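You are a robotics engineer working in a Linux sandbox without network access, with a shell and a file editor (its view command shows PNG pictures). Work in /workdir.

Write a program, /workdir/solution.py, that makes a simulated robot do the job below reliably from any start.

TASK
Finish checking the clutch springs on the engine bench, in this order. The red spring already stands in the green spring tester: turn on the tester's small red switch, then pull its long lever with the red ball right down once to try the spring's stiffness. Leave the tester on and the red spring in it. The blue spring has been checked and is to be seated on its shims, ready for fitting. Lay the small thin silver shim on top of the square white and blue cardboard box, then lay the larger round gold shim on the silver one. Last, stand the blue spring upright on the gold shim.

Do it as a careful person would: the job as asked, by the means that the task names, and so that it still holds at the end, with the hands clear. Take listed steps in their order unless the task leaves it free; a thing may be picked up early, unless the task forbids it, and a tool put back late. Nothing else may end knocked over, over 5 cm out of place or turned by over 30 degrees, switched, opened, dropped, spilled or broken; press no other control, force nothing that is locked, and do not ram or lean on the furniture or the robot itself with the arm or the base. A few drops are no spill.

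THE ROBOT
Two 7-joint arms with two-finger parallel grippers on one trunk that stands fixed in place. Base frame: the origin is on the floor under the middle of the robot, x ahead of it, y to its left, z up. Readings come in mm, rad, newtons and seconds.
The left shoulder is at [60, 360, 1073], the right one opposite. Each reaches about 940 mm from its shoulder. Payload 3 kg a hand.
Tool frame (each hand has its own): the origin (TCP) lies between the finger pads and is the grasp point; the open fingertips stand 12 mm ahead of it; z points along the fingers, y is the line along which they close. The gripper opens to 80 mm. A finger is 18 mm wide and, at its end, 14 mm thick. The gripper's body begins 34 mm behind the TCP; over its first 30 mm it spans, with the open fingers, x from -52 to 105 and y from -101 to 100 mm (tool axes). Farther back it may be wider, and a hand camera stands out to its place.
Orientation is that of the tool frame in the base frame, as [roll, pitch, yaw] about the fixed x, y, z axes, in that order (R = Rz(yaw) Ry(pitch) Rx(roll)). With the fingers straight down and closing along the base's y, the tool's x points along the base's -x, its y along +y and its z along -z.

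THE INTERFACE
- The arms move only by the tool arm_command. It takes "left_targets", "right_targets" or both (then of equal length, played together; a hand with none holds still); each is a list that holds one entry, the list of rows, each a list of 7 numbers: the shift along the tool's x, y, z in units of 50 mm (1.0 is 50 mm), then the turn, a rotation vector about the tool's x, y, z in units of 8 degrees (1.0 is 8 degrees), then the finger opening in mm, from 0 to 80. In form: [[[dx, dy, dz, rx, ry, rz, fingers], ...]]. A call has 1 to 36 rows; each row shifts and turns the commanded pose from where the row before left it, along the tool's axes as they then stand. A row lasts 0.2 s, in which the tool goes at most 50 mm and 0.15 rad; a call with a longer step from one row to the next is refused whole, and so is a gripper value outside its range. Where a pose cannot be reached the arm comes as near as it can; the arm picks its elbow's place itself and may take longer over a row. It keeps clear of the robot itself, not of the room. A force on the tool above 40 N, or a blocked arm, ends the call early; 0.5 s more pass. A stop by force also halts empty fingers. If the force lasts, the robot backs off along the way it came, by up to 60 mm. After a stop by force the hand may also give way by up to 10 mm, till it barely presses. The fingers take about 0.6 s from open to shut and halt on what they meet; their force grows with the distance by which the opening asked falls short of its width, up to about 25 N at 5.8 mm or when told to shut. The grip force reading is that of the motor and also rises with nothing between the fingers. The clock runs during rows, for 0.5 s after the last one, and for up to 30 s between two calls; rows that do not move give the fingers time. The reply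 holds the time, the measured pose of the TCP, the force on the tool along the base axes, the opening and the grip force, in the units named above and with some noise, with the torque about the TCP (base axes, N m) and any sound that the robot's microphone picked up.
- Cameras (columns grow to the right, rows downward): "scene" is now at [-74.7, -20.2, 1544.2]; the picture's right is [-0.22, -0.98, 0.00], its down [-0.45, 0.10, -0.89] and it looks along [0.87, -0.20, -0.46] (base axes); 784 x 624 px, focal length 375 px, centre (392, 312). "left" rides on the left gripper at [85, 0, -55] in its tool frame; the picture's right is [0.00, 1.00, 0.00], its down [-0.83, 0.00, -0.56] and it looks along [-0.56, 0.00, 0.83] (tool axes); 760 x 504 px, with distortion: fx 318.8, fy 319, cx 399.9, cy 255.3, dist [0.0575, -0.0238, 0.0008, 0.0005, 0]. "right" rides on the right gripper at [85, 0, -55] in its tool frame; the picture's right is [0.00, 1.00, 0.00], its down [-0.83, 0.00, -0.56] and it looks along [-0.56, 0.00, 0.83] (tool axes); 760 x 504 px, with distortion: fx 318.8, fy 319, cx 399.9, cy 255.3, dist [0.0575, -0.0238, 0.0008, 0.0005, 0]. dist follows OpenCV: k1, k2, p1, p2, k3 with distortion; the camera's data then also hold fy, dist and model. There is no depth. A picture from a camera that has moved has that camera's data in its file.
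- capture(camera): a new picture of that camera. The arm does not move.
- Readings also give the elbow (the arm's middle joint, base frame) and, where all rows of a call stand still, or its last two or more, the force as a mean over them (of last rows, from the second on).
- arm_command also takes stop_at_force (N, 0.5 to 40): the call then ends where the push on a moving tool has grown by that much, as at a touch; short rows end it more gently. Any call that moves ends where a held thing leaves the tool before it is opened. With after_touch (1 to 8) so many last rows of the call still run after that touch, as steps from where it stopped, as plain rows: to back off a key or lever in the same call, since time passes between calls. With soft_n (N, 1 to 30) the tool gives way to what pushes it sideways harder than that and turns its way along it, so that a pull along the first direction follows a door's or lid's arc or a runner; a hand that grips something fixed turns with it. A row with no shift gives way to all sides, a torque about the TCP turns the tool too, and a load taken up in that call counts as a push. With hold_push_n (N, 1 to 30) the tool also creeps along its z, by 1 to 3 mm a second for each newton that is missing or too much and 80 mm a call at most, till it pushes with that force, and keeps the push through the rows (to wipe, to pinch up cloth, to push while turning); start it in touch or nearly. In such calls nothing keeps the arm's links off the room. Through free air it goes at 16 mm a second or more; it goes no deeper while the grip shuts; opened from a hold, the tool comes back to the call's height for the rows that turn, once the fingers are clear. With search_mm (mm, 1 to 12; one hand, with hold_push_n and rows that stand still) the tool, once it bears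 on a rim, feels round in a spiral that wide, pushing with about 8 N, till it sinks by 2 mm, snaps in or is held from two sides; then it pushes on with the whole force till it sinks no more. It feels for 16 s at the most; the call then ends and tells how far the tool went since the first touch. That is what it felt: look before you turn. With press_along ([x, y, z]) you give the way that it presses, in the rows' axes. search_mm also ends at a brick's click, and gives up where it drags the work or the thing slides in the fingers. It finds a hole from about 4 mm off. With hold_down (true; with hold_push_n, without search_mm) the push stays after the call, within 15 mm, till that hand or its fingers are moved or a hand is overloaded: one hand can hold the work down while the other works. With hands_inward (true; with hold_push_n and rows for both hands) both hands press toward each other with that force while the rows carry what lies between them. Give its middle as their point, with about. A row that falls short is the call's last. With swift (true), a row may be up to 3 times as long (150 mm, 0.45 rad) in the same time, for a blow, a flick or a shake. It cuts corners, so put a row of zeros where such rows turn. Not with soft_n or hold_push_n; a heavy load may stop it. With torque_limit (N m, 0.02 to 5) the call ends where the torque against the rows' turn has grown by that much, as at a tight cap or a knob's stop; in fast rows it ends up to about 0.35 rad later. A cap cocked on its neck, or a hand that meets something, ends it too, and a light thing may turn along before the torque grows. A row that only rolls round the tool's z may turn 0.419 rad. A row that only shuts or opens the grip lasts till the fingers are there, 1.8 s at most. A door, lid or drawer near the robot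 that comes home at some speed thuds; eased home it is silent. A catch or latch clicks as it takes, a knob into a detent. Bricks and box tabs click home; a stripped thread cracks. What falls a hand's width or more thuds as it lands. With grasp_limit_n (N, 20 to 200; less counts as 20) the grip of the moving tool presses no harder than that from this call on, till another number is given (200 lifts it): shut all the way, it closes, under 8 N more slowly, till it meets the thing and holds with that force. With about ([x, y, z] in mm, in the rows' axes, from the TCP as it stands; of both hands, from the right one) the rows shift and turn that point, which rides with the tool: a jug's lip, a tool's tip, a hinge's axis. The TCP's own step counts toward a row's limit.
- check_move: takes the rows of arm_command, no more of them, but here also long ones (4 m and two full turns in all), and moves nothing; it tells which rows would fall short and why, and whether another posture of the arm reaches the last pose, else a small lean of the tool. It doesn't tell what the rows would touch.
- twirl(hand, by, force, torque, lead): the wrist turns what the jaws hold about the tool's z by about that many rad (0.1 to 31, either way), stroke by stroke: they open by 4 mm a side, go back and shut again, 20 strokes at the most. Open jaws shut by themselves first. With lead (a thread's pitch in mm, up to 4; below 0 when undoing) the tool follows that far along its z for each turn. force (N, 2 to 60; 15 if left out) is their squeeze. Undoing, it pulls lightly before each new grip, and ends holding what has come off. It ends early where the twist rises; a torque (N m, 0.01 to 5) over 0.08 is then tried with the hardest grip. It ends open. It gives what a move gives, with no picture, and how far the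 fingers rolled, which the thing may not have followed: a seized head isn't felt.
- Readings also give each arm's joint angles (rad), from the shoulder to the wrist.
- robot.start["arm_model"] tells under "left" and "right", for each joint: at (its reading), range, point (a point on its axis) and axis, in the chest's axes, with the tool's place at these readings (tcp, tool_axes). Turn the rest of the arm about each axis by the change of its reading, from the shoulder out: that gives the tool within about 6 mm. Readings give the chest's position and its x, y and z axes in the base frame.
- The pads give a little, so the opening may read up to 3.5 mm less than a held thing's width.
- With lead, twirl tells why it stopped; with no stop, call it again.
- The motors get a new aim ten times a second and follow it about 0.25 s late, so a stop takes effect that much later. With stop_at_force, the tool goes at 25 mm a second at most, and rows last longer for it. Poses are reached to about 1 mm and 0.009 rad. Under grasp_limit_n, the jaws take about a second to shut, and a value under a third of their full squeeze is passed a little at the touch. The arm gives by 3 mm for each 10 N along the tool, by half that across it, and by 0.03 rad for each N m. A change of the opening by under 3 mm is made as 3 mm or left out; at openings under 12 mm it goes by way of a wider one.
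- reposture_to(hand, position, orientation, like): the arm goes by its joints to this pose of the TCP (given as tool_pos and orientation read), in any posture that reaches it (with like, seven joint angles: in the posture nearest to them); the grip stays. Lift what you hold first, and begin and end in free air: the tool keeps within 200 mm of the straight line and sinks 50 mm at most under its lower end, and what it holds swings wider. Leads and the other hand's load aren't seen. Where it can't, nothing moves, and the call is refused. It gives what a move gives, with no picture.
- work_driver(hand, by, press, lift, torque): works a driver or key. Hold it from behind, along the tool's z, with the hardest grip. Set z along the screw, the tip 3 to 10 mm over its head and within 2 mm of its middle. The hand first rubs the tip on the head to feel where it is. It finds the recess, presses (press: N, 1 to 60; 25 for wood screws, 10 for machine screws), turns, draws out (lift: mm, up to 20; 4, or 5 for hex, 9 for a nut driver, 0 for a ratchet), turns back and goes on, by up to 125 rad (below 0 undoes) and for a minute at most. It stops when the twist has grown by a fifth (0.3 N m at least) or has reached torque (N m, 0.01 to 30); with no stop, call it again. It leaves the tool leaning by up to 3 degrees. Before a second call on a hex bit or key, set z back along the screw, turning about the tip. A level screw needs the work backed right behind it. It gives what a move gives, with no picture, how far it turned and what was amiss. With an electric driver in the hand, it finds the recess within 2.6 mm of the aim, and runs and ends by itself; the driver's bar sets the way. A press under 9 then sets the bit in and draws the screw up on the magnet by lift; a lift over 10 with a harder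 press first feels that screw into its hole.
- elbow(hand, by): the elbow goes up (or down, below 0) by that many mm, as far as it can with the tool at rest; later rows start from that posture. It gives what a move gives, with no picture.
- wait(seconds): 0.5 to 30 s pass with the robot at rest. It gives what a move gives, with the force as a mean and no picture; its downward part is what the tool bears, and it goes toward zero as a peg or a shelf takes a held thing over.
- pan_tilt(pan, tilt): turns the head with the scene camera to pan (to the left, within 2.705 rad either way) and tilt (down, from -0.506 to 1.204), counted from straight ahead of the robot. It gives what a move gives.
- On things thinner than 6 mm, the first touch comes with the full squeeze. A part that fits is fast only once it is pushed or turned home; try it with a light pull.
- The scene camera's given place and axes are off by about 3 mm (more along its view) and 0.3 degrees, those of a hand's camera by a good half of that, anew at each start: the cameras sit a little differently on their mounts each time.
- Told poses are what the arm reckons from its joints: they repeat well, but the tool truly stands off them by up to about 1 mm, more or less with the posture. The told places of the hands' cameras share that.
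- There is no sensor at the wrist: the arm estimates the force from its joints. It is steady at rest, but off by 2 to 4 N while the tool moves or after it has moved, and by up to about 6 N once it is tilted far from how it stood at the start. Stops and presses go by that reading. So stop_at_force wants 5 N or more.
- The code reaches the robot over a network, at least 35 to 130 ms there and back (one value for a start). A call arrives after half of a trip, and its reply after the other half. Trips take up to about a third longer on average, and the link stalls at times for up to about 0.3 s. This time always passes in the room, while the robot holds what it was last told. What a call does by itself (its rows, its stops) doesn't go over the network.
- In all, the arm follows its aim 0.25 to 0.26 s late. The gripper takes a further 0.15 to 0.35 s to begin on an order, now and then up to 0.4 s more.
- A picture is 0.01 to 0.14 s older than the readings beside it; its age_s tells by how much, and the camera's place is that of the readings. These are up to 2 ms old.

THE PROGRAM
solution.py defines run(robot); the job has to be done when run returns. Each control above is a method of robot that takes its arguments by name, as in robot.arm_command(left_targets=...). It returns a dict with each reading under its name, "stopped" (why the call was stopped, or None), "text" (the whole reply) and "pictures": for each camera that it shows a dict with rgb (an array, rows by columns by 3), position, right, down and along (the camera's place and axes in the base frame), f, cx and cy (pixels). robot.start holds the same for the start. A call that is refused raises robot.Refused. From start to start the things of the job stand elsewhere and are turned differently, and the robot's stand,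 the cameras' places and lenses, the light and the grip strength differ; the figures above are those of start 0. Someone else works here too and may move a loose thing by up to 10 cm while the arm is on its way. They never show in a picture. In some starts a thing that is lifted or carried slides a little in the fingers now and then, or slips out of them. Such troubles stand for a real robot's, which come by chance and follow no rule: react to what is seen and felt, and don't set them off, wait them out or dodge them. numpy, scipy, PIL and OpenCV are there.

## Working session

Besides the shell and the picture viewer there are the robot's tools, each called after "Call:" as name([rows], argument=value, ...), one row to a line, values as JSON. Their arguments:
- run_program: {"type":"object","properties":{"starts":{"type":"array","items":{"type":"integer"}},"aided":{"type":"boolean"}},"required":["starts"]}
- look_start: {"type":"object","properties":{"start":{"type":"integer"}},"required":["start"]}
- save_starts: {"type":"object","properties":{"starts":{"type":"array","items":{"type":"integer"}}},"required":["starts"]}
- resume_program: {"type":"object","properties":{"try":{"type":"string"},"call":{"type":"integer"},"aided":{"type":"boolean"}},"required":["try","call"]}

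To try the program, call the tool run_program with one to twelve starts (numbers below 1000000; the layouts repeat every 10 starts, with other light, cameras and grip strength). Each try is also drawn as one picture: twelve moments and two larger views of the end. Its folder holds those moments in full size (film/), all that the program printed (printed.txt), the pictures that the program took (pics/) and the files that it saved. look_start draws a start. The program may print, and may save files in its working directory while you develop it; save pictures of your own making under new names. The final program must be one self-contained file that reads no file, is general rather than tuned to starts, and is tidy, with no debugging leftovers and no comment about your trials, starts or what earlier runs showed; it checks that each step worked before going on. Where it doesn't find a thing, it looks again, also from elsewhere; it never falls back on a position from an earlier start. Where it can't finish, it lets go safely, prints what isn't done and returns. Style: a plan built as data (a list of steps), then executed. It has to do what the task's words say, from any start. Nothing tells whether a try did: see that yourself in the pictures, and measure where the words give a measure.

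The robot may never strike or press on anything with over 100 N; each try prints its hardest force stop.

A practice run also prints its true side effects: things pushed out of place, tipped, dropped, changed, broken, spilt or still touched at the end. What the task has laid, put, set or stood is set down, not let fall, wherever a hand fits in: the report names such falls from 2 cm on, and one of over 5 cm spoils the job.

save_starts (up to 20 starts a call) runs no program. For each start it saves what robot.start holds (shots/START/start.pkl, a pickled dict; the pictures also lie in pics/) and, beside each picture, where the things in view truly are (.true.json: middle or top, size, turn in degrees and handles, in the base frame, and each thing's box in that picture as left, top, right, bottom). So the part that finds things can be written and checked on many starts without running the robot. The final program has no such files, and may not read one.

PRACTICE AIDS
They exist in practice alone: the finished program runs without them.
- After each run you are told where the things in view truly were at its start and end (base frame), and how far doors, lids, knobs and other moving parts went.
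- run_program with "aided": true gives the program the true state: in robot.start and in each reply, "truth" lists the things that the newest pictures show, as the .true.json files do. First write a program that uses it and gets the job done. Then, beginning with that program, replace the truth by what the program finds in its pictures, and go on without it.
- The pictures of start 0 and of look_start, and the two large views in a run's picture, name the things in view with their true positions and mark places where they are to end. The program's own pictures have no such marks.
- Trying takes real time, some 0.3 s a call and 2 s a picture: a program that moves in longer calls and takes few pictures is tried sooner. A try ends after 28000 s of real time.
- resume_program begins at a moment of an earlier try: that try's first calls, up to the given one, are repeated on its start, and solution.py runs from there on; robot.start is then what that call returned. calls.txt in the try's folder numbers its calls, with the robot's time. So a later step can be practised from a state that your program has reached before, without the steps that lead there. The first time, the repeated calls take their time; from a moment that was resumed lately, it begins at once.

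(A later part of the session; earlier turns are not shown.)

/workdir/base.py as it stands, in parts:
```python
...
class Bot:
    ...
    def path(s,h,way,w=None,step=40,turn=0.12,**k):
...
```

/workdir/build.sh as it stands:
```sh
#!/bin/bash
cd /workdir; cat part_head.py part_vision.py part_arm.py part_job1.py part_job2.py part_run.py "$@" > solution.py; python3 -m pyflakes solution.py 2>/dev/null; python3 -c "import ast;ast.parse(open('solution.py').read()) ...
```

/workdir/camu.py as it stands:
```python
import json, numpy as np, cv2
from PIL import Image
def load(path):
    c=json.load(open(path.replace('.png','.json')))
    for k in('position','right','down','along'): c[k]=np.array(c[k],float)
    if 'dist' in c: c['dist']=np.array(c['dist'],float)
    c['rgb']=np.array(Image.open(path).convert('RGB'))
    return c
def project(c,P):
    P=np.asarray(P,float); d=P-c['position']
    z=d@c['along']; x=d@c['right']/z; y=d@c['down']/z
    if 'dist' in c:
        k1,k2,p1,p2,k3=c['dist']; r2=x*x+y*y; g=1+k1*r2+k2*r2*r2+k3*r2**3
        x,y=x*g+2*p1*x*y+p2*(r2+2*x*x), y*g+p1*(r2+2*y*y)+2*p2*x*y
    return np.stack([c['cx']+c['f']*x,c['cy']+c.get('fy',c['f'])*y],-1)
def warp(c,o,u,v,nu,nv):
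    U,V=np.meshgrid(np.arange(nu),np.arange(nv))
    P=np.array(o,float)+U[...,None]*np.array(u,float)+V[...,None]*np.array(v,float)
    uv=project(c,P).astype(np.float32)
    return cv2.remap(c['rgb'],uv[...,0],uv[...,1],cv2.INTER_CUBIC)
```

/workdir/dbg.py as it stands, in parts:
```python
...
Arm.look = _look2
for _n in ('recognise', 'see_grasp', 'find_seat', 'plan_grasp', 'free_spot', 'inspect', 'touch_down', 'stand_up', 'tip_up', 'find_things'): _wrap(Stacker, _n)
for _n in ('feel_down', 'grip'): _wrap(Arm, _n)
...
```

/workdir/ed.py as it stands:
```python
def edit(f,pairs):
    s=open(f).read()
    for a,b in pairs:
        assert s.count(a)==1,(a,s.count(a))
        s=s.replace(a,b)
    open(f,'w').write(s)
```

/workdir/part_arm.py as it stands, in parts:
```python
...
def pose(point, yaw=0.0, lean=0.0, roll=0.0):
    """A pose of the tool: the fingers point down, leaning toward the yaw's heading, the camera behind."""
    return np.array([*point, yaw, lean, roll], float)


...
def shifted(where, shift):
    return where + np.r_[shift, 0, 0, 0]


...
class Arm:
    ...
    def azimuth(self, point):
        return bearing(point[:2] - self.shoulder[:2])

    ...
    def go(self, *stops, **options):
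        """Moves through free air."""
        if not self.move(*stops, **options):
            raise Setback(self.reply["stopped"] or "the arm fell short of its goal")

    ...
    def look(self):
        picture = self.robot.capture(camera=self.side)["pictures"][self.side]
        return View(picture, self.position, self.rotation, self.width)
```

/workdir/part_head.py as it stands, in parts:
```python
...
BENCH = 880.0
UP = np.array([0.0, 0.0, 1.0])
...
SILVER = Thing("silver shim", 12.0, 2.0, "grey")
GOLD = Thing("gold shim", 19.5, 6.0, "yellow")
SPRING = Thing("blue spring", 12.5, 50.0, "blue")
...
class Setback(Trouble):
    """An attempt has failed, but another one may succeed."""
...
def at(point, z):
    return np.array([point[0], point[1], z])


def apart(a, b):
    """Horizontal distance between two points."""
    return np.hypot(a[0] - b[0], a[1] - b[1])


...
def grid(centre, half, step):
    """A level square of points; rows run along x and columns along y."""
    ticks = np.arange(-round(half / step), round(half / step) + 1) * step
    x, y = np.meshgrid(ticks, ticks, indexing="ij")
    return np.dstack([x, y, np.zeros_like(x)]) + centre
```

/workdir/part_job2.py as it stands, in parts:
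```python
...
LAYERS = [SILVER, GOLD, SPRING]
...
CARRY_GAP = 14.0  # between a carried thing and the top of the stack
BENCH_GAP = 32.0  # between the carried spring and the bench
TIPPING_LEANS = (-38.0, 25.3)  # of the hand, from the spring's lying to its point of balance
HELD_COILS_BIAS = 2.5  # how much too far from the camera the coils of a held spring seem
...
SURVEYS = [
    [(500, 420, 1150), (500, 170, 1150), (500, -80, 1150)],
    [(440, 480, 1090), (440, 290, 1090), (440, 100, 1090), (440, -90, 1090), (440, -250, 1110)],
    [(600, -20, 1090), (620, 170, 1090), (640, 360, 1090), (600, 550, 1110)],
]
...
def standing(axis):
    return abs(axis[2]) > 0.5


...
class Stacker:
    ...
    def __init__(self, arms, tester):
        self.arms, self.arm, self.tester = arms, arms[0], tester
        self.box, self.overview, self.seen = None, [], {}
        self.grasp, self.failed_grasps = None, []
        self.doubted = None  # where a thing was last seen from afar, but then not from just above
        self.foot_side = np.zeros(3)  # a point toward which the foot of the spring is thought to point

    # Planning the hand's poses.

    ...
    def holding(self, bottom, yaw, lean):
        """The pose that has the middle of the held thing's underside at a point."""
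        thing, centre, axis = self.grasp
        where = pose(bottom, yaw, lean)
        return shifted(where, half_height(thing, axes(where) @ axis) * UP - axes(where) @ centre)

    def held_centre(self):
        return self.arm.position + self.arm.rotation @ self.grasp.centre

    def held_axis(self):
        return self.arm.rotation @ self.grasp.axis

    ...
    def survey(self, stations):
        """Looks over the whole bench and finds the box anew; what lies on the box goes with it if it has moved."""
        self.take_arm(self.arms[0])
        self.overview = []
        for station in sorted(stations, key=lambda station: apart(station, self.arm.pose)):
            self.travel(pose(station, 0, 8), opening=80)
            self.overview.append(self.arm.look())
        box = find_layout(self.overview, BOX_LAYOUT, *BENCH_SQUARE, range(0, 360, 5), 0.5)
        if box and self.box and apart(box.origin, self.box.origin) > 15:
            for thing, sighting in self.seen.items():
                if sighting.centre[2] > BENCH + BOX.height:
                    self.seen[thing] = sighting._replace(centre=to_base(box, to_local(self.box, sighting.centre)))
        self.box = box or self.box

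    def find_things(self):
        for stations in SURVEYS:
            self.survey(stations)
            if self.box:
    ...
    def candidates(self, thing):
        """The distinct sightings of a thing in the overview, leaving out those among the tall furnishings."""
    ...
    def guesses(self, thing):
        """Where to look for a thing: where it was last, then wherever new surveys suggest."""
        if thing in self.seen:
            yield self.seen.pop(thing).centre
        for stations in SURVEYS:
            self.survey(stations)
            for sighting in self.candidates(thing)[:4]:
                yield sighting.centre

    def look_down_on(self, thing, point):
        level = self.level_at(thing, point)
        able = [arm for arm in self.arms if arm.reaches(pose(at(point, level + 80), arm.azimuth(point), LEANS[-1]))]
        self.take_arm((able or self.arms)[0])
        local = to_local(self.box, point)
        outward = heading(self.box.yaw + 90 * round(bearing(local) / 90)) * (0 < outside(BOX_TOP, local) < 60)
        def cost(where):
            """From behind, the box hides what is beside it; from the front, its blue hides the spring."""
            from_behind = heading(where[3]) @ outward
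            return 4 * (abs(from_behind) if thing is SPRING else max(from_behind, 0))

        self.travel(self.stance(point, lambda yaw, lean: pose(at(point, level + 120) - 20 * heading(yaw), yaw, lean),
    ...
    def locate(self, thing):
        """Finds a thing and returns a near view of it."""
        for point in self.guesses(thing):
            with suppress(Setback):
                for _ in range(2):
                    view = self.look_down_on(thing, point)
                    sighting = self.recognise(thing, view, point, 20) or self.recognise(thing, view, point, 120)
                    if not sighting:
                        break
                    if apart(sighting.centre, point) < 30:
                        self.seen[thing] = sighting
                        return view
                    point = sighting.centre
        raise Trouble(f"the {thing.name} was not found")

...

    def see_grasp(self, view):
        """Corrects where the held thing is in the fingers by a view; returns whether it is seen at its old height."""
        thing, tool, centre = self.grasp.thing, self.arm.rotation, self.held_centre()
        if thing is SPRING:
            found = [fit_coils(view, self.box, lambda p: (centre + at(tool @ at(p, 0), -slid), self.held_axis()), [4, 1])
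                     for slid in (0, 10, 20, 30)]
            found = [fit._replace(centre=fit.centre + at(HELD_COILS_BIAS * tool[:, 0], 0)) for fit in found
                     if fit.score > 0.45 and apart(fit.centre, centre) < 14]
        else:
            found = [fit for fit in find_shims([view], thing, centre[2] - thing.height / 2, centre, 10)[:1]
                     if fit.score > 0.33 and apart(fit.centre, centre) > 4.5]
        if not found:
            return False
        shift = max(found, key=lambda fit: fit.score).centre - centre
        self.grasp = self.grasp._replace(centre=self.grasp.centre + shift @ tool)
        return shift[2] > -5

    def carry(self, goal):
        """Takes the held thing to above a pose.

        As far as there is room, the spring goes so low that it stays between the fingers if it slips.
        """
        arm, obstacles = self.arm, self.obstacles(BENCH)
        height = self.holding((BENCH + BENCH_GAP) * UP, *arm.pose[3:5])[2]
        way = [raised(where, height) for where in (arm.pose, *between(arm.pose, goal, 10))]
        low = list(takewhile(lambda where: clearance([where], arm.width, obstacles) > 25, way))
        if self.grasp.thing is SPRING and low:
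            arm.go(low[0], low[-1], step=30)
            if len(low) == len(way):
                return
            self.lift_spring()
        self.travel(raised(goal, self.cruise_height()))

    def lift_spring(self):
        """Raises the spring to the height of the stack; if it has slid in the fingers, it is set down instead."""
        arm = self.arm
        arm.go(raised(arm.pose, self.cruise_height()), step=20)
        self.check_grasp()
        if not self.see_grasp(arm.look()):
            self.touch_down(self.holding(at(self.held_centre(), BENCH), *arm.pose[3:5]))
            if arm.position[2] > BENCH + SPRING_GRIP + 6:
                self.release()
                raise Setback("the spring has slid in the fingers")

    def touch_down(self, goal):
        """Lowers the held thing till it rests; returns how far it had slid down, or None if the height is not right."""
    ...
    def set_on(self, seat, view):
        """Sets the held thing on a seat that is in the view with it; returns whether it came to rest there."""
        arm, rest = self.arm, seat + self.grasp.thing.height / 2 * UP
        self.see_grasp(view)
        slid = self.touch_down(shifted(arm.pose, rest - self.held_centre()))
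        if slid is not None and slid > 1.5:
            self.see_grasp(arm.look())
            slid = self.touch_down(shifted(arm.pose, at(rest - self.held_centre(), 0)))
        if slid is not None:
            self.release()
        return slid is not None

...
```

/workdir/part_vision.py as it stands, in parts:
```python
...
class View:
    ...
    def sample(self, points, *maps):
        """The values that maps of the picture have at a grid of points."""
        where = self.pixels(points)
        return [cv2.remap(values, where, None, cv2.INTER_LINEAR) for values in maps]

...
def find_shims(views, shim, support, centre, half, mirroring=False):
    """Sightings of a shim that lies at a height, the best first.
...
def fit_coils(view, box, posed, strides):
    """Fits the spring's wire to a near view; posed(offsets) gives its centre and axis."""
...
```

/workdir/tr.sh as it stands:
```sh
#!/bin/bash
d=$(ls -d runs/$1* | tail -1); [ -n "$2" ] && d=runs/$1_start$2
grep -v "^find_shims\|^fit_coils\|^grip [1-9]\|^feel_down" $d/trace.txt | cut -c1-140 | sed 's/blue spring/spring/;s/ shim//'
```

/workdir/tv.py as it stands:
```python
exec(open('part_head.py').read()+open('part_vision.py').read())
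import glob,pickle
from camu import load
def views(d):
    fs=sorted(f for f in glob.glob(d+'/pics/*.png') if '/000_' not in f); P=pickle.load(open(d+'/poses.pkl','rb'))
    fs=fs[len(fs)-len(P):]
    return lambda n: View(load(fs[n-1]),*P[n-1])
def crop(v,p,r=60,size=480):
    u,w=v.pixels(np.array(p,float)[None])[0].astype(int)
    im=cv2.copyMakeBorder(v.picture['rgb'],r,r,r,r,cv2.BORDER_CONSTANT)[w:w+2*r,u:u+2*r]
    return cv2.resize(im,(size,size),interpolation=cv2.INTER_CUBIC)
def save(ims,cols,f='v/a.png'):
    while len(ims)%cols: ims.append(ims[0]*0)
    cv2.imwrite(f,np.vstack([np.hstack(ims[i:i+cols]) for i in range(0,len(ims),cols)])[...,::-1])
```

View /workdir/v/a.png

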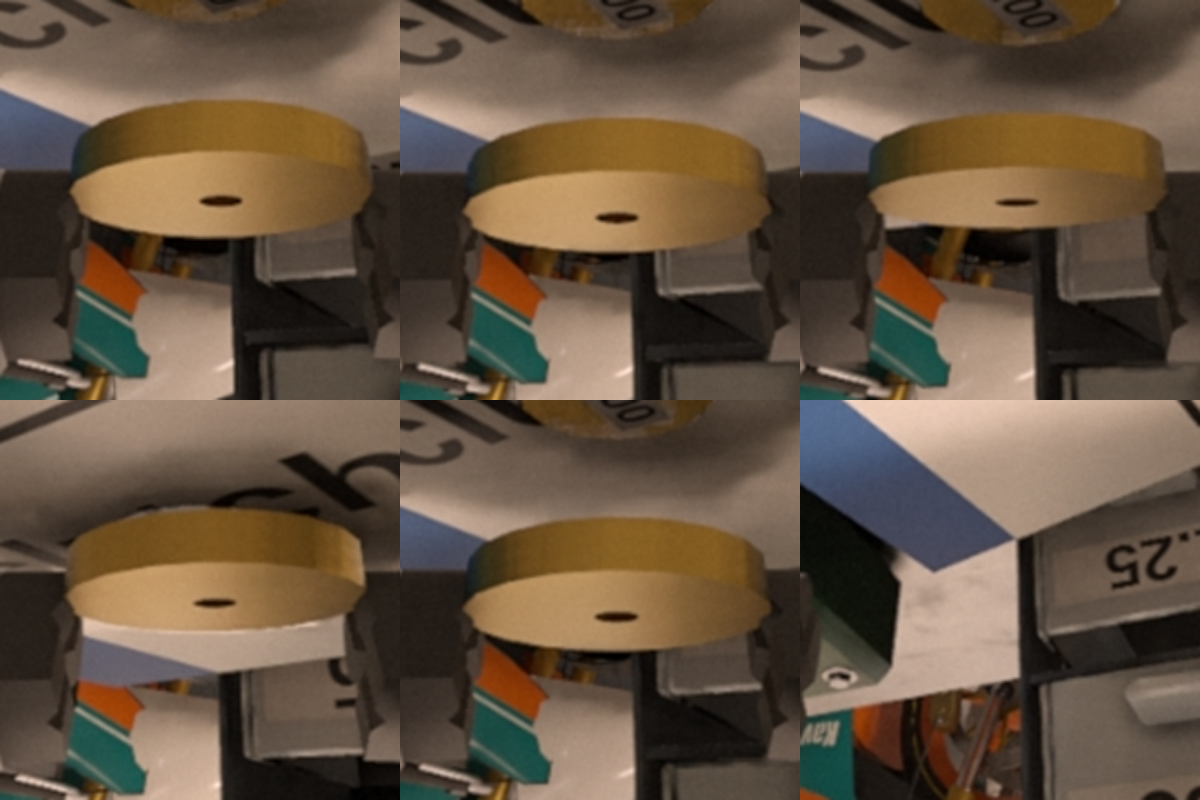

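```bash
cd /workdir && ./tr.sh 031 44 | tail -32; echo; for s in 40 41 42 43; do echo "== $s"; ./tr.sh 031 $s | grep -v "^measure\|^is_on\|^press\|find_layout"; done | cut -c1-120
```

```text
recognise gold view94 [822.4  66.9 935. ] 10 -> S([822.9  66.9 935. ] up 0.79)
grip 0 -> 38.90
find_seat gold view95 [800.5  72.  932. ] -> [806.  75. 932.]
see_grasp view95 -> True
touch_down [798.2  74.7 945.4 -21.3  22.    0. ] -> 0.00
recognise gold view96 [806.  75. 932.] 10 -> S([799.5  76.  935. ] up 0.81)
recognise gold view97 [806.  75. 932.] 10 -> S([798.   77.5 935. ] up 0.78)
inspect raised Setback('the gold is not well seated')
recognise gold view98 [805.6  74.6 935.7] 20 -> S([799.1  76.1 935. ] up 0.81)
plan_grasp gold view98 -> [[798.6  76.3 946.5 -21.   22.    0. ],56.00]
recognise gold view99 [799.1  76.1 935. ] 10 -> S([800.1  76.1 935. ] up 0.76)
grip 0 -> 38.90
find_seat gold view100 [800.5  72.  932. ] -> [806.  75. 932.]
see_grasp view100 -> True
touch_down [795.5  76.7 945.3 -21.3  22.    0. ] -> -0.40
recognise gold view101 [806.  75. 932.] 10 -> S([796.5  77.5 935. ] up 0.81)
recognise gold view102 [806.  75. 932.] 10 -> S([795.  79. 935.] up 0.76)
inspect raised Setback('the gold is not well seated')
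recognise gold view103 [806.   74.9 935.3] 20 -> S([796.   77.9 935. ] up 0.83)
plan_grasp gold view103 -> [[795.6  78.  946.5 -21.   22.    0. ],56.00]
recognise gold view104 [796.   77.9 935. ] 10 -> S([796.5  77.4 935. ] up 0.77)
grip 0 -> 38.90
find_seat gold view105 [800.5  72.  932. ] -> None
find_seat gold view106 [800.5  72.  932. ] -> None
free_spot  -> [588.8  16.  880. ]
STOP [598.5  17.8 958.5] stopped in row 11 (left hand): the held thing left the tool; the commanded pose is now the measured one
recognise gold view107 [598.9  17.5 948.5] 20 -> S([633.9  28.  883. ] up 0.67)
recognise gold view108 [633.9  28.  883. ] 20 -> S([633.4  27.5 883. ] up 0.84)
plan_grasp gold view108 -> [[633.   27.7 894.5 -15.1  22.    0. ],56.00]
recognise gold view109 [633.4  27.5 883. ] 10 -> S([632.9  28.5 883. ] up 0.76)
grip 0 -> 37.80
STOP [772.5  55.1 959.6] stopped in row 8 (left hand): the held thing left the tool; the commanded pose is now the measured one

== 40
find_things  -> None
recognise silver view11 [632. 171. 881.] 20 -> S([634. 173. 881.] up 0.75)
plan_grasp silver view11 -> [[634. 173. 892. -18.   0.   0.],40.00]
recognise silver view12 [634. 173. 881.] 10 -> S([634. 173. 881.] up 0.65)
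grip 0 -> 23.10
find_seat silver view13 [688.  -6. 930.] -> [688.  -6. 930.]
see_grasp view13 -> False
touch_down [687.6  -6.  941.4 -30.2   0.    0. ] -> 0.91
recognise silver view14 [688.  -6. 930.] 10 -> S([688.  -6. 931.] up 0.56)
inspect silver [688.  -6. 930.] -> None
recognise gold view15 [532. -55. 883.] 20 -> S([532. -55. 883.] up 0.74)
plan_grasp gold view15 -> [[532.  -55.  892.   18.7   0.    0. ],56.00]
recognise gold view16 [532. -55. 883.] 10 -> S([531.5 -55.  883. ] up 0.78)
grip 0 -> 38.40
find_seat gold view17 [688.  -6. 932.] -> [689.5  -8.  932. ]
see_grasp view17 -> False
touch_down [689.1  -8.2 944.1 -30.2   0.    0. ] -> 0.20
recognise gold view18 [689.5  -8.  932. ] 10 -> S([691.   -9.5 933. ] up 0.77)
inspect gold [689.5  -8.  932. ] -> None
recognise spring view19 [ 513.1 -183.1  905. ] 20 -> S([ 511.5 -181.5  905. ] up 0.78)
plan_grasp spring view19 -> [[ 511.5 -181.5  903.   -50.2    0.     0. ],54.00]
recognise spring view20 [ 511.5 -181.5  905. ] 10 -> S([ 512.5 -182.4  905. ] up 0.73)
grip 0 -> 34.50
recognise spring view21 [ 512.5 -182.4  905. ] 20 -> S([ 511.2 -181.7  905. ] up 0.77)
plan_grasp spring view21 -> [[ 511.2 -181.7  903.    -5.2    0.     0. ],54.00]
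recognise spring view22 [ 511.2 -181.7  905. ] 10 -> S([ 513.2 -181.9  905. ] up 0.74)
grip 0 -> 24.60
see_grasp view23 -> True
find_seat spring view24 [691.   -9.5 938. ] -> [690.  -9. 938.]
see_grasp view24 -> True
touch_down [689.   -8.7 959.9 -30.4   0.    0. ] -> 0.30
recognise spring view25 [690.  -9. 938.] 10 -> S([690.9 -10.2 963. ] up 0.74)
inspect spring [690.  -9. 938.] -> None
== 41
find_things  -> None
recognise silver view11 [ 656. -135.  881.] 20 -> S([ 661. -135.  881.] up 0.54)
plan_grasp silver view11 -> [[ 661.  -135.   892.    20.5    0.     0. ],40.00]
recognise silver view12 [ 661. -135.  881.] 10 -> S([ 660.  -135.5  881. ] up 0.51)
grip 0 -> 23.40
find_seat silver view13 [685.  92. 930.] -> [685.  92. 930.]
see_grasp view13 -> False
touch_down [686.1  91.9 942.2 -23.2   0.    0. ] -> 0.30
recognise silver view14 [685.  92. 930.] 10 -> S([685.5  94.5 931. ] up 0.59)
inspect silver [685.  92. 930.] -> None
recognise gold view15 [479. 155. 883.] 20 -> S([482.5 157.  883. ] up 0.85)
plan_grasp gold view15 -> [[482.5 157.  892.  -10.7   0.    0. ],56.00]
recognise gold view16 [482.5 157.  883. ] 10 -> S([482. 157. 883.] up 0.88)
grip 0 -> 38.20
find_seat gold view17 [685.5  94.5 932. ] -> [686.5  94.5 932. ]
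see_grasp view17 -> False
touch_down [687.2  94.7 944.  -23.    0.    0. ] -> 0.30
recognise gold view18 [686.5  94.5 932. ] 10 -> S([688.  96. 935.] up 0.77)
inspect gold [686.5  94.5 932. ] -> None
recognise spring view19 [472.4 -99.  905. ] 20 -> S([476.4 -99.3 905. ] up 0.83)
plan_grasp spring view19 -> [[476.4 -99.3 903.   -2.8   0.    0. ],54.00]
recognise spring view20 [476.4 -99.3 905. ] 10 -> S([475.5 -99.  905. ] up 0.82)
grip 0 -> 24.60
see_grasp view21 -> True
find_seat spring view22 [688.  96. 938.] -> [688.   96.5 938. ]
see_grasp view22 -> True
touch_down [690.1  94.1 961.9 -22.8   0.    0. ] -> -1.21
recognise spring view23 [688.   96.5 938. ] 10 -> S([690.9  96.3 963. ] up 0.75)
inspect spring [688.   96.5 938. ] -> None
== 42
find_things  -> None
recognise silver view11 [638. 124. 881.] 20 -> S([639.  124.5 881. ] up 0.62)
plan_grasp silver view11 -> [[641.3 124.8 893.1   7.9   8.    0. ],40.00]
recognise silver view12 [639.  124.5 881. ] 10 -> S([638.5 123.5 881. ] up 0.66)
grip 0 -> 23.10
find_seat silver view13 [782. 119. 930.] -> [782. 119. 930.]
see_grasp view13 -> False
touch_down [783.4 117.8 943.1 -18.5   8.    0. ] -> -0.89
recognise silver view14 [782. 119. 930.] 10 -> S([782.5 118.  931. ] up 0.67)
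inspect silver [782. 119. 930.] -> None
recognise gold view15 [676. 421. 883.] 20 -> None
recognise gold view15 [676. 421. 883.] 120 -> None
recognise gold view19 [676. 421. 883.] 20 -> None
recognise gold view19 [676. 421. 883.] 120 -> None
recognise gold view25 [674. 420. 883.] 20 -> S([677.5 420.5 883. ] up 0.74)
plan_grasp gold view25 -> [[679.8 420.7 893.1   5.6   8.    0. ],56.00]
recognise gold view26 [677.5 420.5 883. ] 10 -> S([677.5 421.  883. ] up 0.84)
grip 0 -> 38.60
find_seat gold view27 [782.5 118.  932. ] -> [783.5 118.5 932. ]
see_grasp view27 -> False
touch_down [784.5 117.5 944.5 -18.5   8.    0. ] -> 1.77
see_grasp view28 -> False
touch_down [785.2 118.  946.3 -18.5   8.    0. ] -> -2.10
recognise gold view29 [783.5 118.5 932. ] 10 -> S([783. 118. 935.] up 0.80)
inspect gold [783.5 118.5 932. ] -> None
recognise spring view30 [529.4 -68.2 905. ] 20 -> S([528.1 -68.  905. ] up 0.78)
plan_grasp spring view30 -> [[528.1 -68.  903.  -12.4   8.    0. ],54.00]
recognise spring view31 [528.1 -68.  905. ] 10 -> S([530.1 -68.3 905. ] up 0.78)
grip 0 -> 24.80
see_grasp view32 -> True
find_seat spring view33 [783. 118. 938.] -> [783.5 118.  938. ]
see_grasp view33 -> True
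touch_down [781.6 118.5 960.7 -18.5   8.    0. ] -> -0.90
recognise spring view34 [783.5 118.  938. ] 10 -> S([782.  118.7 963. ] up 0.77)
inspect spring [783.5 118.  938. ] -> None
== 43
find_things  -> None
recognise silver view11 [606. 193. 881.] 20 -> S([605.5 194.  881. ] up 0.61)
plan_grasp silver view11 -> [[607.7 193.3 893.1 -16.9   8.    0. ],40.00]
recognise silver view12 [605.5 194.  881. ] 10 -> S([606.5 194.  881. ] up 0.54)
grip 0 -> 23.30
find_seat silver view13 [754. 109. 930.] -> [754. 109. 930.]
see_grasp view13 -> False
touch_down [755.1 107.3 943.3 -19.9   8.    0. ] -> -0.06
recognise silver view14 [754. 109. 930.] 10 -> S([751.5 108.  931. ] up 0.63)
inspect silver [754. 109. 930.] -> None
recognise gold view15 [648. 376. 883.] 20 -> S([647.5 376.  883. ] up 0.87)
plan_grasp gold view15 -> [[649.8 376.1 893.1   1.6   8.    0. ],56.00]
recognise gold view16 [647.5 376.  883. ] 10 -> S([647.5 376.  883. ] up 0.86)
grip 0 -> 38.10
find_seat gold view17 [751.5 108.  932. ] -> [752.  107.5 932. ]
see_grasp view17 -> False
touch_down [754.3 106.7 946.  -20.    8.    0. ] -> -0.58
recognise gold view18 [752.  107.5 932. ] 10 -> S([752.  106.5 935. ] up 0.75)
inspect gold [752.  107.5 932. ] -> None
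recognise spring view19 [587.3 -89.9 905. ] 20 -> S([587.1 -90.7 905. ] up 0.83)
plan_grasp spring view19 -> [[587.1 -90.7 903.  -40.5   8.    0. ],54.00]
recognise spring view20 [587.1 -90.7 905. ] 10 -> S([587.  -90.6 905. ] up 0.86)
grip 0 -> 24.80
see_grasp view21 -> True
find_seat spring view22 [752.  106.5 938. ] -> [752.  106.5 938. ]
see_grasp view22 -> True
touch_down [754.3 107.5 959.9 -20.1   8.    0. ] -> 0.13
recognise spring view23 [752.  106.5 938. ] 10 -> S([755.  106.5 963. ] up 0.75)
inspect spring [752.  106.5 938. ] -> None
```

```bash
cd /workdir && cat > t_g.py <<'E'
exec(open('tv.py').read())
import pickle
d='runs/031_start42'; V=views(d); P=pickle.load(open(d+'/poses.pkl','rb'))
ims=[]
for n in (15,19,25):
    v=V(n); p,R,w=P[n-1]
    c=np.array([678,421,886.])
    print(n,p.round(1),w,[(s.centre,round(float(s.score),2)) for s in find_shims([v],GOLD,880,c,20)])
    ims.append(crop(v,c,120,400))
for n in (8,9,10):
    ims.append(cv2.resize(V(n).picture['rgb'],(400,400)))
save(ims,3)
E
python3 t_g.py
```

```text
15 [656.5 419.4 999.6] 80.0 [(array([677.5, 420.5, 883. ]), 0.25)]
19 [656.6 419.4 999.2] 80.0 [(array([677.5, 421. , 883. ]), 0.27)]
25 [653.6 417.9 999.1] 80.0 [(array([677.5, 420.5, 883. ]), 0.74)]
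```

View /workdir/v/a.png

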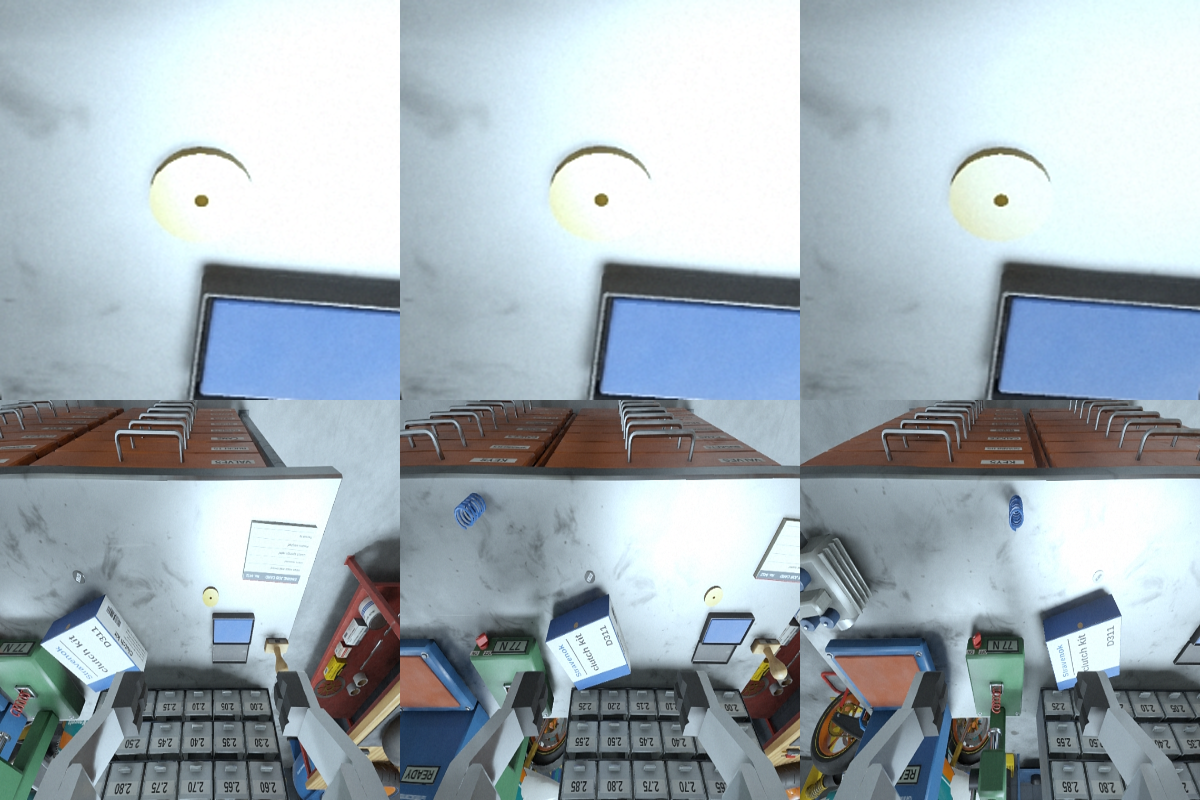

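```bash
cd /workdir && cat > t_g.py <<'E'
exec(open('tv.py').read())
import pickle
d='runs/031_start42'; V=views(d); P=pickle.load(open(d+'/poses.pkl','rb'))
vs=[V(n) for n in (8,9,15)]
for z in range(0,32,2):
    pts=grid(np.array([750,480,880.+z]),70,1.)
    m=[v.sample(pts,v.colours['blue'])[0] for v in vs]
    print(z,[round(float(np.minimum(m[i],m[j]).sum()/np.maximum(m[i],m[j]).sum()),3) for i,j in ((0,1),(0,2),(1,2))])
ims=[crop(v,[750,500,890],r,400) for v,r in zip(vs,(90,90,200))]
save(ims,3)
E
python3 t_g.py; cat ed.py
```

```text
0 [0.589, 0.832, 0.534]
2 [0.603, 0.839, 0.543]
4 [0.615, 0.844, 0.55]
6 [0.624, 0.849, 0.555]
8 [0.627, 0.851, 0.559]
10 [0.623, 0.851, 0.56]
12 [0.611, 0.85, 0.546]
14 [0.592, 0.846, 0.531]
16 [0.576, 0.839, 0.517]
18 [0.558, 0.83, 0.505]
20 [0.541, 0.819, 0.493]
22 [0.525, 0.809, 0.481]
24 [0.508, 0.798, 0.47]
26 [0.491, 0.787, 0.458]
28 [0.475, 0.774, 0.444]
30 [0.458, 0.763, 0.43]
def edit(f,pairs):
    s=open(f).read()
    for a,b in pairs:
        assert s.count(a)==1,(a,s.count(a))
        s=s.replace(a,b)
    open(f,'w').write(s)
```

View /workdir/v/a.png

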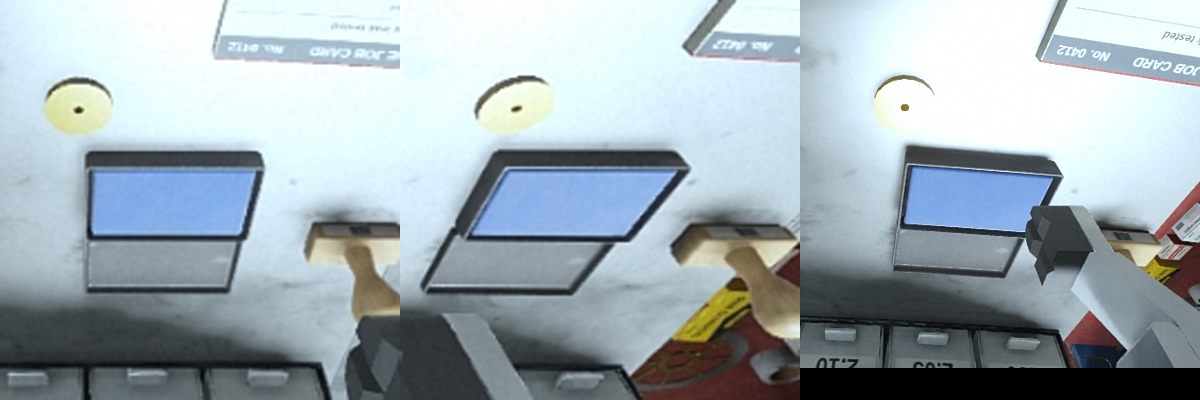

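```bash
cd /workdir && cp part_job2.py old_job2_b.py && cat > /tmp/e.py <<'E'
import sys; sys.path.insert(0,'/workdir')
from ed import edit
edit('part_job2.py',[
("BENCH_GAP = 32.0  # between the carried spring and the bench\n",
 "BENCH_GAP = {SILVER: 22.0, GOLD: 22.0, SPRING: 32.0}  # between a carried thing and the bench\n"),
("""        self.foot_side = np.zeros(3)  # a point toward which the foot of the spring is thought to point
""","""        self.foot_side = np.zeros(3)  # a point toward which the foot of the spring is thought to point
        self.allowance = {thing: np.zeros(3) for thing in LAYERS}  # in the aim, for the misses so far
"""),
('''        """Where to look for a thing: where it was last, then wherever new surveys suggest."""
        if thing in self.seen:
            yield self.seen.pop(thing).centre
        for stations in SURVEYS:
            self.survey(stations)
            for sighting in self.candidates(thing)[:4]:
                yield sighting.centre

    def look_down_on(self, thing, point):
''','''        """Where to look for a thing: where it was last, then wherever new surveys suggest.

        Each place comes with a side to look from, as glare can hide a thing from any one side.
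        """
        if thing in self.seen:
            yield from product([self.seen.pop(thing).centre], (0, -60))
        for stations, side in zip(SURVEYS, (0, 60, -60)):
            self.survey(stations)
            for sighting in self.candidates(thing)[:4]:
                yield sighting.centre, side

    def look_down_on(self, thing, point, side):
'''),
('''            return 4 * (abs(from_behind) if thing is SPRING else max(from_behind, 0))
''','''            hidden = abs(from_behind) if thing is SPRING else max(from_behind, 0)
            return 4 * hidden + abs(where[3] - self.arm.azimuth(point) - side) / 45
'''),
('''        for point in self.guesses(thing):
''','''        for point, side in self.guesses(thing):
'''),
("view = self.look_down_on(thing, point)","view = self.look_down_on(thing, point, side)"),
('''    def see_grasp(self, view):
        """Corrects where the held thing is in the fingers by a view; returns whether it is seen at its old height."""
        thing, tool, centre = self.grasp.thing, self.arm.rotation, self.held_centre()
        if thing is SPRING:
            found = [fit_coils(view, self.box, lambda p: (centre + at(tool @ at(p, 0), -slid), self.held_axis()), [4, 1])
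                     for slid in (0, 10, 20, 30)]
            found = [fit._replace(centre=fit.centre + at(HELD_COILS_BIAS * tool[:, 0], 0)) for fit in found
                     if fit.score > 0.45 and apart(fit.centre, centre) < 14]
        else:
            found = [fit for fit in find_shims([view], thing, centre[2] - thing.height / 2, centre, 10)[:1]
                     if fit.score > 0.33 and apart(fit.centre, centre) > 4.5]
        if not found:
            return False
        shift = max(found, key=lambda fit: fit.score).centre - centre
''','''    def see_held_spring(self, view):
        """Corrects where the spring is in the fingers by a view; returns whether it is seen at its old height."""
        tool, centre, axis = self.arm.rotation, self.held_centre(), self.held_axis()
        fits = [fit_coils(view, self.box, lambda p: (centre + at(tool @ at(p, 0), -slid), axis), [4, 1])
                for slid in (0, 10, 20, 30)]
        found = [fit for fit in fits if fit.score > 0.45 and apart(fit.centre, centre) < 14]
        if not found:
            return False
        shift = max(found, key=lambda fit: fit.score).centre + at(HELD_COILS_BIAS * tool[:, 0], 0) - centre
'''),
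('''        """Takes the held thing to above a pose.

        As far as there is room, the spring goes so low that it stays between the fingers if it slips.
        """
        arm, obstacles = self.arm, self.obstacles(BENCH)
        height = self.holding((BENCH + BENCH_GAP) * UP, *arm.pose[3:5])[2]
''','''        """Takes the held thing to above a pose; as far as there is room, so low that a slip cannot overturn it."""
        arm, thing, obstacles = self.arm, self.grasp.thing, self.obstacles(BENCH)
        height = self.holding((BENCH + BENCH_GAP[thing]) * UP, *arm.pose[3:5])[2]
'''),
('''        if self.grasp.thing is SPRING and low:
            arm.go(low[0], low[-1], step=30)
            if len(low) == len(way):
                return
            self.lift_spring()
''','''        if low:
            arm.go(low[0], low[-1], step=30)
            if len(low) == len(way):
                return
            if thing is SPRING:
                self.lift_spring()
'''),
("if not self.see_grasp(arm.look()):","if not self.see_held_spring(arm.look()):"),
('''        arm, rest = self.arm, seat + self.grasp.thing.height / 2 * UP
        self.see_grasp(view)
        slid = self.touch_down(shifted(arm.pose, rest - self.held_centre()))
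        if slid is not None and slid > 1.5:
            self.see_grasp(arm.look())
''','''        arm, thing = self.arm, self.grasp.thing
        rest = seat + thing.height / 2 * UP + self.allowance[thing]
        if thing is SPRING:
            self.see_held_spring(view)
        slid = self.touch_down(shifted(arm.pose, rest - self.held_centre()))
        if thing is SPRING and slid is not None and slid > 1.5:
            self.see_held_spring(arm.look())
'''),
('''                self.seen[thing] = sighting
                return
        raise Setback(f"the {thing.name} is not well seated")
''','''                self.seen[thing] = sighting
                return
        if sighting and standing(sighting.axis):
            self.allowance[thing] += at(seat - sighting.centre, 0) / 3
        raise Setback(f"the {thing.name} is not well seated")
'''),
])
edit('dbg.py',[("'see_grasp'","'see_held_spring'")])
E
python3 /tmp/e.py && ./build.sh dbg.py
```

```text
(no output)
```

Call:
run_program(starts=[54,45,46,47,48,49])

```text
start 54: the program ran to its end; ended at 300 s after 165 calls; force stops 1, the hardest at 40 N; side effects: none; picture: runs/032_start54/film.png
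truly, at the start (base frame, mm): spring tester switch middle [718.0, -170.0, 902.0], turned to 0.0 degrees (shut 0.0, open 90.0); spring tester lever middle [822.0, -165.0, 1183.0], turned to -0.0 degrees (shut 0.0, open 80.0); 2.00 mm valve shim middle [613.0, 188.0, 881.0], turned 22.0 degrees; clutch kit box middle [795.0, 71.0, 905.0], turned 104.0 degrees; ride height shim middle [484.0, 99.0, 883.0], turned 21.0 degrees; clutch spring middle [685.0, -94.0, 892.0], turned 55.0 degrees
truly, at the end (base frame, mm): spring tester switch middle [718.0, -170.0, 902.0], turned to 90.0 degrees (shut 0.0, open 90.0); spring tester lever middle [822.0, -165.0, 1183.0], turned to -0.0 degrees (shut 0.0, open 80.0); clutch kit box middle [795.0, 71.0, 905.0], turned 104.0 degrees; ride height shim middle [791.0, 68.0, 935.0], turned 15.0 degrees; clutch spring middle [789.0, 68.0, 950.0], turned 68.0 degrees; cylinder head middle [583.0, -470.0, 925.0], turned 98.0 degrees; job card pad middle [550.0, 479.0, 884.0], turned -94.0 degrees
truly, parts that move: spring tester switch turns from 0 (shut) to 90 (open) degrees: 0 at the start, 0 to 90 on the way, 90 at the end; spring tester lever turns from 0 (shut) to 80 (open) degrees: -0 at the start, -0 to 73.1 on the way, -0 at the end; upper coils slides from 0 (shut) to 14 (open) mm: -0 at the start, -0 to 14 on the way, -0 at the end; spring tester ram slides from 0 (shut) to 55 (open) mm: -0 at the start, -0 to 50.2 on the way, -0 at the end; keys drawer slides from 0 (shut) to 377 (open) mm: 0 at the start, 0 to 0 on the way, 0 at the end; spanners drawer slides from 0 (shut) to 377 (open) mm: 0 at the start, 0 to 0 on the way, 0 at the end; 2.55 drawer slides from 0 (shut) to 115 (open) mm: -0 at the start, -0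 to -0 on the way, -0 at the end; 2.25 drawer slides from 0 (shut) to 115 (open) mm: -0 at the start, -0 to -0 on the way, -0 at the end
Trying again: the fingers did not close squarely on the silver shim
Trying again: the fingers did not close squarely on the silver shim
Trying again: stopped in row 2 (left hand): the held thing left the tool; the commanded pose is now the measured one
Trying again: the fingers did not close squarely on the blue spring
Trying again: the fingers did not close squarely on the blue spring
The job is done.

start 45: the program ran to its end; ended at 250 s after 137 calls; force stops 0; side effects: none; picture: runs/032_start45/film.png
truly, at the start (base frame, mm): spring tester switch middle [718.0, -120.0, 902.0], turned to 0.0 degrees (shut 0.0, open 90.0); spring tester lever middle [822.0, -115.0, 1183.0], turned to -0.0 degrees (shut 0.0, open 80.0); 2.00 mm valve shim middle [598.0, 126.0, 881.0], turned 13.0 degrees; clutch kit box middle [792.0, 260.0, 905.0], turned -82.0 degrees; ride height shim middle [640.0, 467.0, 883.0], turned -171.0 degrees; clutch spring middle [509.0, 53.0, 892.0], turned -9.0 degrees
truly, at the end (base frame, mm): spring tester switch middle [718.0, -120.0, 902.0], turned to 90.0 degrees (shut 0.0, open 90.0); spring tester lever middle [822.0, -115.0, 1183.0], turned to -0.0 degrees (shut 0.0, open 80.0); clutch kit box middle [792.0, 260.0, 905.0], turned -82.0 degrees; ride height shim middle [794.0, 265.0, 935.0], turned -128.0 degrees; clutch spring middle [794.0, 265.0, 950.0], turned -8.0 degrees; cylinder head middle [583.0, -420.0, 925.0], turned 98.0 degrees
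truly, parts that move: spring tester switch turns from 0 (shut) to 90 (open) degrees: 0 at the start, 0 to 90 on the way, 90 at the end; spring tester lever turns from 0 (shut) to 80 (open) degrees: -0 at the start, -0 to 73.1 on the way, -0 at the end; upper coils slides from 0 (shut) to 14 (open) mm: -0 at the start, -0 to 14 on the way, -0 at the end; spring tester ram slides from 0 (shut) to 55 (open) mm: -0 at the start, -0 to 50.2 on the way, -0 at the end; keys drawer slides from 0 (shut) to 377 (open) mm: 0 at the start, 0 to 0 on the way, 0 at the end; spanners drawer slides from 0 (shut) to 377 (open) mm: 0 at the start, 0 to 0 on the way, 0 at the end; 2.55 drawer slides from 0 (shut) to 115 (open) mm: -0 at the start, -0 to -0 on the way, -0 at the end; 2.25 drawer slides from 0 (shut) to 115 (open) mm: -0 at the start, -0 to -0 on the way, -0 at the end
Trying again: stopped in row 10 (left hand): the held thing left the tool; the commanded pose is now the measured one
Trying again: the blue spring is no longer where it was
The job is done.

start 46: the program ran to its end; ended at 230 s after 127 calls; force stops 0; side effects: none; picture: runs/032_start46/film.png
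truly, at the start (base frame, mm): spring tester switch middle [768.0, -120.0, 902.0], turned to 0.0 degrees (shut 0.0, open 90.0); spring tester lever middle [872.0, -115.0, 1183.0], turned to -0.0 degrees (shut 0.0, open 80.0); 2.00 mm valve shim middle [540.0, 45.0, 881.0], turned 93.0 degrees; clutch kit box middle [730.0, 227.0, 905.0], turned 25.0 degrees; ride height shim middle [589.0, 257.0, 883.0], turned -118.0 degrees; clutch spring middle [598.0, -11.0, 892.0], turned -168.0 degrees
truly, at the end (base frame, mm): spring tester switch middle [768.0, -120.0, 902.0], turned to 90.0 degrees (shut 0.0, open 90.0); spring tester lever middle [872.0, -115.0, 1183.0], turned to -0.0 degrees (shut 0.0, open 80.0); clutch kit box middle [730.0, 227.0, 905.0], turned 25.0 degrees; ride height shim middle [729.0, 230.0, 935.0], turned -132.0 degrees; clutch spring middle [730.0, 231.0, 950.0], turned 169.0 degrees; cylinder head middle [633.0, -420.0, 925.0], turned 98.0 degrees; job card pad middle [600.0, 526.0, 884.0], turned -94.0 degrees
truly, parts that move: spring tester switch turns from 0 (shut) to 90 (open) degrees: 0 at the start, 0 to 90 on the way, 90 at the end; spring tester lever turns from 0 (shut) to 80 (open) degrees: -0 at the start, -0 to 73 on the way, -0 at the end; upper coils slides from 0 (shut) to 14 (open) mm: -0 at the start, -0 to 14 on the way, -0 at the end; spring tester ram slides from 0 (shut) to 55 (open) mm: -0 at the start, -0 to 50.2 on the way, -0 at the end; keys drawer slides from 0 (shut) to 377 (open) mm: 0 at the start, 0 to 0 on the way, 0 at the end; spanners drawer slides from 0 (shut) to 377 (open) mm: 0 at the start, 0 to 0 on the way, 0 at the end; 2.55 drawer slides from 0 (shut) to 115 (open) mm: -0 at the start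, -0 to -0 on the way, -0 at the end; 2.25 drawer slides from 0 (shut) to 115 (open) mm: -0 at the start, -0 to -0 on the way, -0 at the end
Trying again: the fingers did not close squarely on the blue spring
The job is done.

start 47: the program ran to its end; ended at 400 s after 220 calls; force stops 0; side effects: none; picture: runs/032_start47/film.png
truly, at the start (base frame, mm): spring tester switch middle [768.0, -170.0, 902.0], turned to 0.0 degrees (shut 0.0, open 90.0); spring tester lever middle [872.0, -165.0, 1183.0], turned to -0.0 degrees (shut 0.0, open 80.0); 2.00 mm valve shim middle [692.0, 130.0, 881.0], turned -15.0 degrees; clutch kit box middle [850.0, 256.0, 905.0], turned 97.0 degrees; ride height shim middle [718.0, 194.0, 883.0], turned 10.0 degrees; clutch spring middle [620.0, -95.0, 892.0], turned -139.0 degrees
truly, at the end (base frame, mm): spring tester switch middle [768.0, -170.0, 902.0], turned to 90.0 degrees (shut 0.0, open 90.0); spring tester lever middle [872.0, -165.0, 1183.0], turned to -0.0 degrees (shut 0.0, open 80.0); clutch kit box middle [850.0, 256.0, 905.0], turned 97.0 degrees; ride height shim middle [852.0, 254.0, 935.0], turned 1.0 degrees; clutch spring middle [851.0, 254.0, 950.0], turned -7.0 degrees; cylinder head middle [633.0, -470.0, 925.0], turned 98.0 degrees
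truly, parts that move: spring tester switch turns from 0 (shut) to 90 (open) degrees: 0 at the start, 0 to 90 on the way, 90 at the end; spring tester lever turns from 0 (shut) to 80 (open) degrees: -0 at the start, -0 to 73.1 on the way, -0 at the end; upper coils slides from 0 (shut) to 14 (open) mm: -0 at the start, -0 to 14 on the way, -0 at the end; spring tester ram slides from 0 (shut) to 55 (open) mm: -0 at the start, -0 to 50.2 on the way, -0 at the end; keys drawer slides from 0 (shut) to 377 (open) mm: 0 at the start, 0 to 0 on the way, 0 at the end; spanners drawer slides from 0 (shut) to 377 (open) mm: 0 at the start, 0 to 0 on the way, 0 at the end; 2.55 drawer slides from 0 (shut) to 115 (open) mm: -0 at the start, -0 to -0 on the way, -0 at the end; 2.25 drawer slides from 0 (shut) to 115 (open) mm: -0 at the start, -0 to -0 on the way, -0 at the end
Trying again: the fingers did not close squarely on the silver shim
Trying again: stopped in row 4 (left hand): the held thing left the tool; the commanded pose is now the measured one
Trying again: stopped in row 5 (left hand): the held thing left the tool; the commanded pose is now the measured one
The job is done.

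start 48: the program ran to its end; ended at 502 s after 301 calls; force stops 0; side effects: none; picture: runs/032_start48/film.png
truly, at the start (base frame, mm): spring tester switch middle [718.0, -220.0, 902.0], turned to 0.0 degrees (shut 0.0, open 90.0); spring tester lever middle [822.0, -215.0, 1183.0], turned to -0.0 degrees (shut 0.0, open 80.0); 2.00 mm valve shim middle [588.0, 105.0, 881.0], turned -72.0 degrees; clutch kit box middle [781.0, 56.0, 905.0], turned 24.0 degrees; ride height shim middle [658.0, 229.0, 883.0], turned 92.0 degrees; clutch spring middle [654.0, -162.0, 892.0], turned 131.0 degrees
truly, at the end (base frame, mm): spring tester switch middle [718.0, -220.0, 902.0], turned to 90.0 degrees (shut 0.0, open 90.0); spring tester lever middle [822.0, -215.0, 1183.0], turned to -0.0 degrees (shut 0.0, open 80.0); clutch kit box middle [782.0, 55.0, 905.0], turned 24.0 degrees; ride height shim middle [622.0, 221.0, 883.0], turned 129.0 degrees; clutch spring middle [589.0, -45.0, 892.0], turned 143.0 degrees; job card pad middle [506.0, 470.0, 884.0], turned -94.0 degrees; cylinder head middle [583.0, -519.0, 925.0], turned 98.0 degrees
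truly, parts that move: spring tester switch turns from 0 (shut) to 90 (open) degrees: 0 at the start, 0 to 90 on the way, 90 at the end; spring tester lever turns from 0 (shut) to 80 (open) degrees: -0 at the start, -0 to 73.1 on the way, -0 at the end; upper coils slides from 0 (shut) to 14 (open) mm: -0 at the start, -0 to 14 on the way, -0 at the end; spring tester ram slides from 0 (shut) to 55 (open) mm: -0 at the start, -0 to 50.2 on the way, -0 at the end; keys drawer slides from 0 (shut) to 377 (open) mm: 0 at the start, 0 to 0 on the way, 0 at the end; spanners drawer slides from 0 (shut) to 377 (open) mm: 0 at the start, 0 to 0 on the way, 0 at the end; 2.55 drawer slides from 0 (shut) to 115 (open) mm: -0 at the start, -0 to -0 on the way, -0 at the end; 2.25 drawer slides from 0 (shut) to 115 (open) mm: -0 at the start, -0 to -0 on the way, -0 at the end
Trying again: stopped in row 2 (left hand): the held thing left the tool; the commanded pose is now the measured one
Trying again: the fingers did not close squarely on the silver shim
Trying again: the fingers did not close squarely on the silver shim
Trying again: stopped in row 2 (left hand): the held thing left the tool; the commanded pose is now the measured one
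Trying again: stopped in row 2 (left hand): the held thing left the tool; the commanded pose is now the measured one
Trying again: stopped in row 2 (left hand): the held thing left the tool; the commanded pose is now the measured one
Trying again: stopped in row 2 (left hand): the held thing left the tool; the commanded pose is now the measured one
Trying again: the fingers did not close squarely on the silver shim
Trying again: the fingers did not close squarely on the silver shim
Trying again: the fingers did not close squarely on the silver shim
Trying again: the fingers did not close squarely on the silver shim
Stopped: the silver shim was not found. Not done: stand the blue spring on the gold shim; take the hands clear

start 49: the program ran to its end; ended at 233 s after 131 calls; force stops 0; side effects: none; picture: runs/032_start49/film.png
truly, at the start (base frame, mm): spring tester switch middle [718.0, -120.0, 902.0], turned to 0.0 degrees (shut 0.0, open 90.0); spring tester lever middle [822.0, -115.0, 1183.0], turned to -0.0 degrees (shut 0.0, open 80.0); 2.00 mm valve shim middle [519.0, 94.0, 881.0], turned 21.0 degrees; clutch kit box middle [752.0, 304.0, 905.0], turned -132.0 degrees; ride height shim middle [622.0, 76.0, 883.0], turned 24.0 degrees; clutch spring middle [645.0, -43.0, 892.0], turned 32.0 degrees
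truly, at the end (base frame, mm): spring tester switch middle [718.0, -120.0, 902.0], turned to 90.0 degrees (shut 0.0, open 90.0); spring tester lever middle [822.0, -115.0, 1183.0], turned to -0.0 degrees (shut 0.0, open 80.0); clutch kit box middle [752.0, 304.0, 905.0], turned -132.0 degrees; ride height shim middle [755.0, 303.0, 935.0], turned 24.0 degrees; clutch spring middle [756.0, 303.0, 950.0], turned 86.0 degrees; cylinder head middle [583.0, -419.0, 925.0], turned 98.0 degrees; job card pad middle [550.0, 601.0, 884.0], turned -94.0 degrees
truly, parts that move: spring tester switch turns from 0 (shut) to 90 (open) degrees: 0 at the start, 0 to 90 on the way, 90 at the end; spring tester lever turns from 0 (shut) to 80 (open) degrees: -0 at the start, -0 to 73 on the way, -0 at the end; upper coils slides from 0 (shut) to 14 (open) mm: -0 at the start, -0 to 14 on the way, -0 at the end; spring tester ram slides from 0 (shut) to 55 (open) mm: -0 at the start, -0 to 50.2 on the way, -0 at the end; keys drawer slides from 0 (shut) to 377 (open) mm: 0 at the start, 0 to 0 on the way, 0 at the end; spanners drawer slides from 0 (shut) to 377 (open) mm: 0 at the start, 0 to 0 on the way, 0 at the end; 2.55 drawer slides from 0 (shut) to 115 (open) mm: -0 at the start, -0 to -0 on the way, -0 at the end; 2.25 drawer slides from 0 (shut) to 115 (open) mm: -0 at the start, -0 to -0 on the way, -0 at the end
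Trying again: stopped in row 6 (left hand): the held thing left the tool; the commanded pose is now the measured one
The job is done.
```

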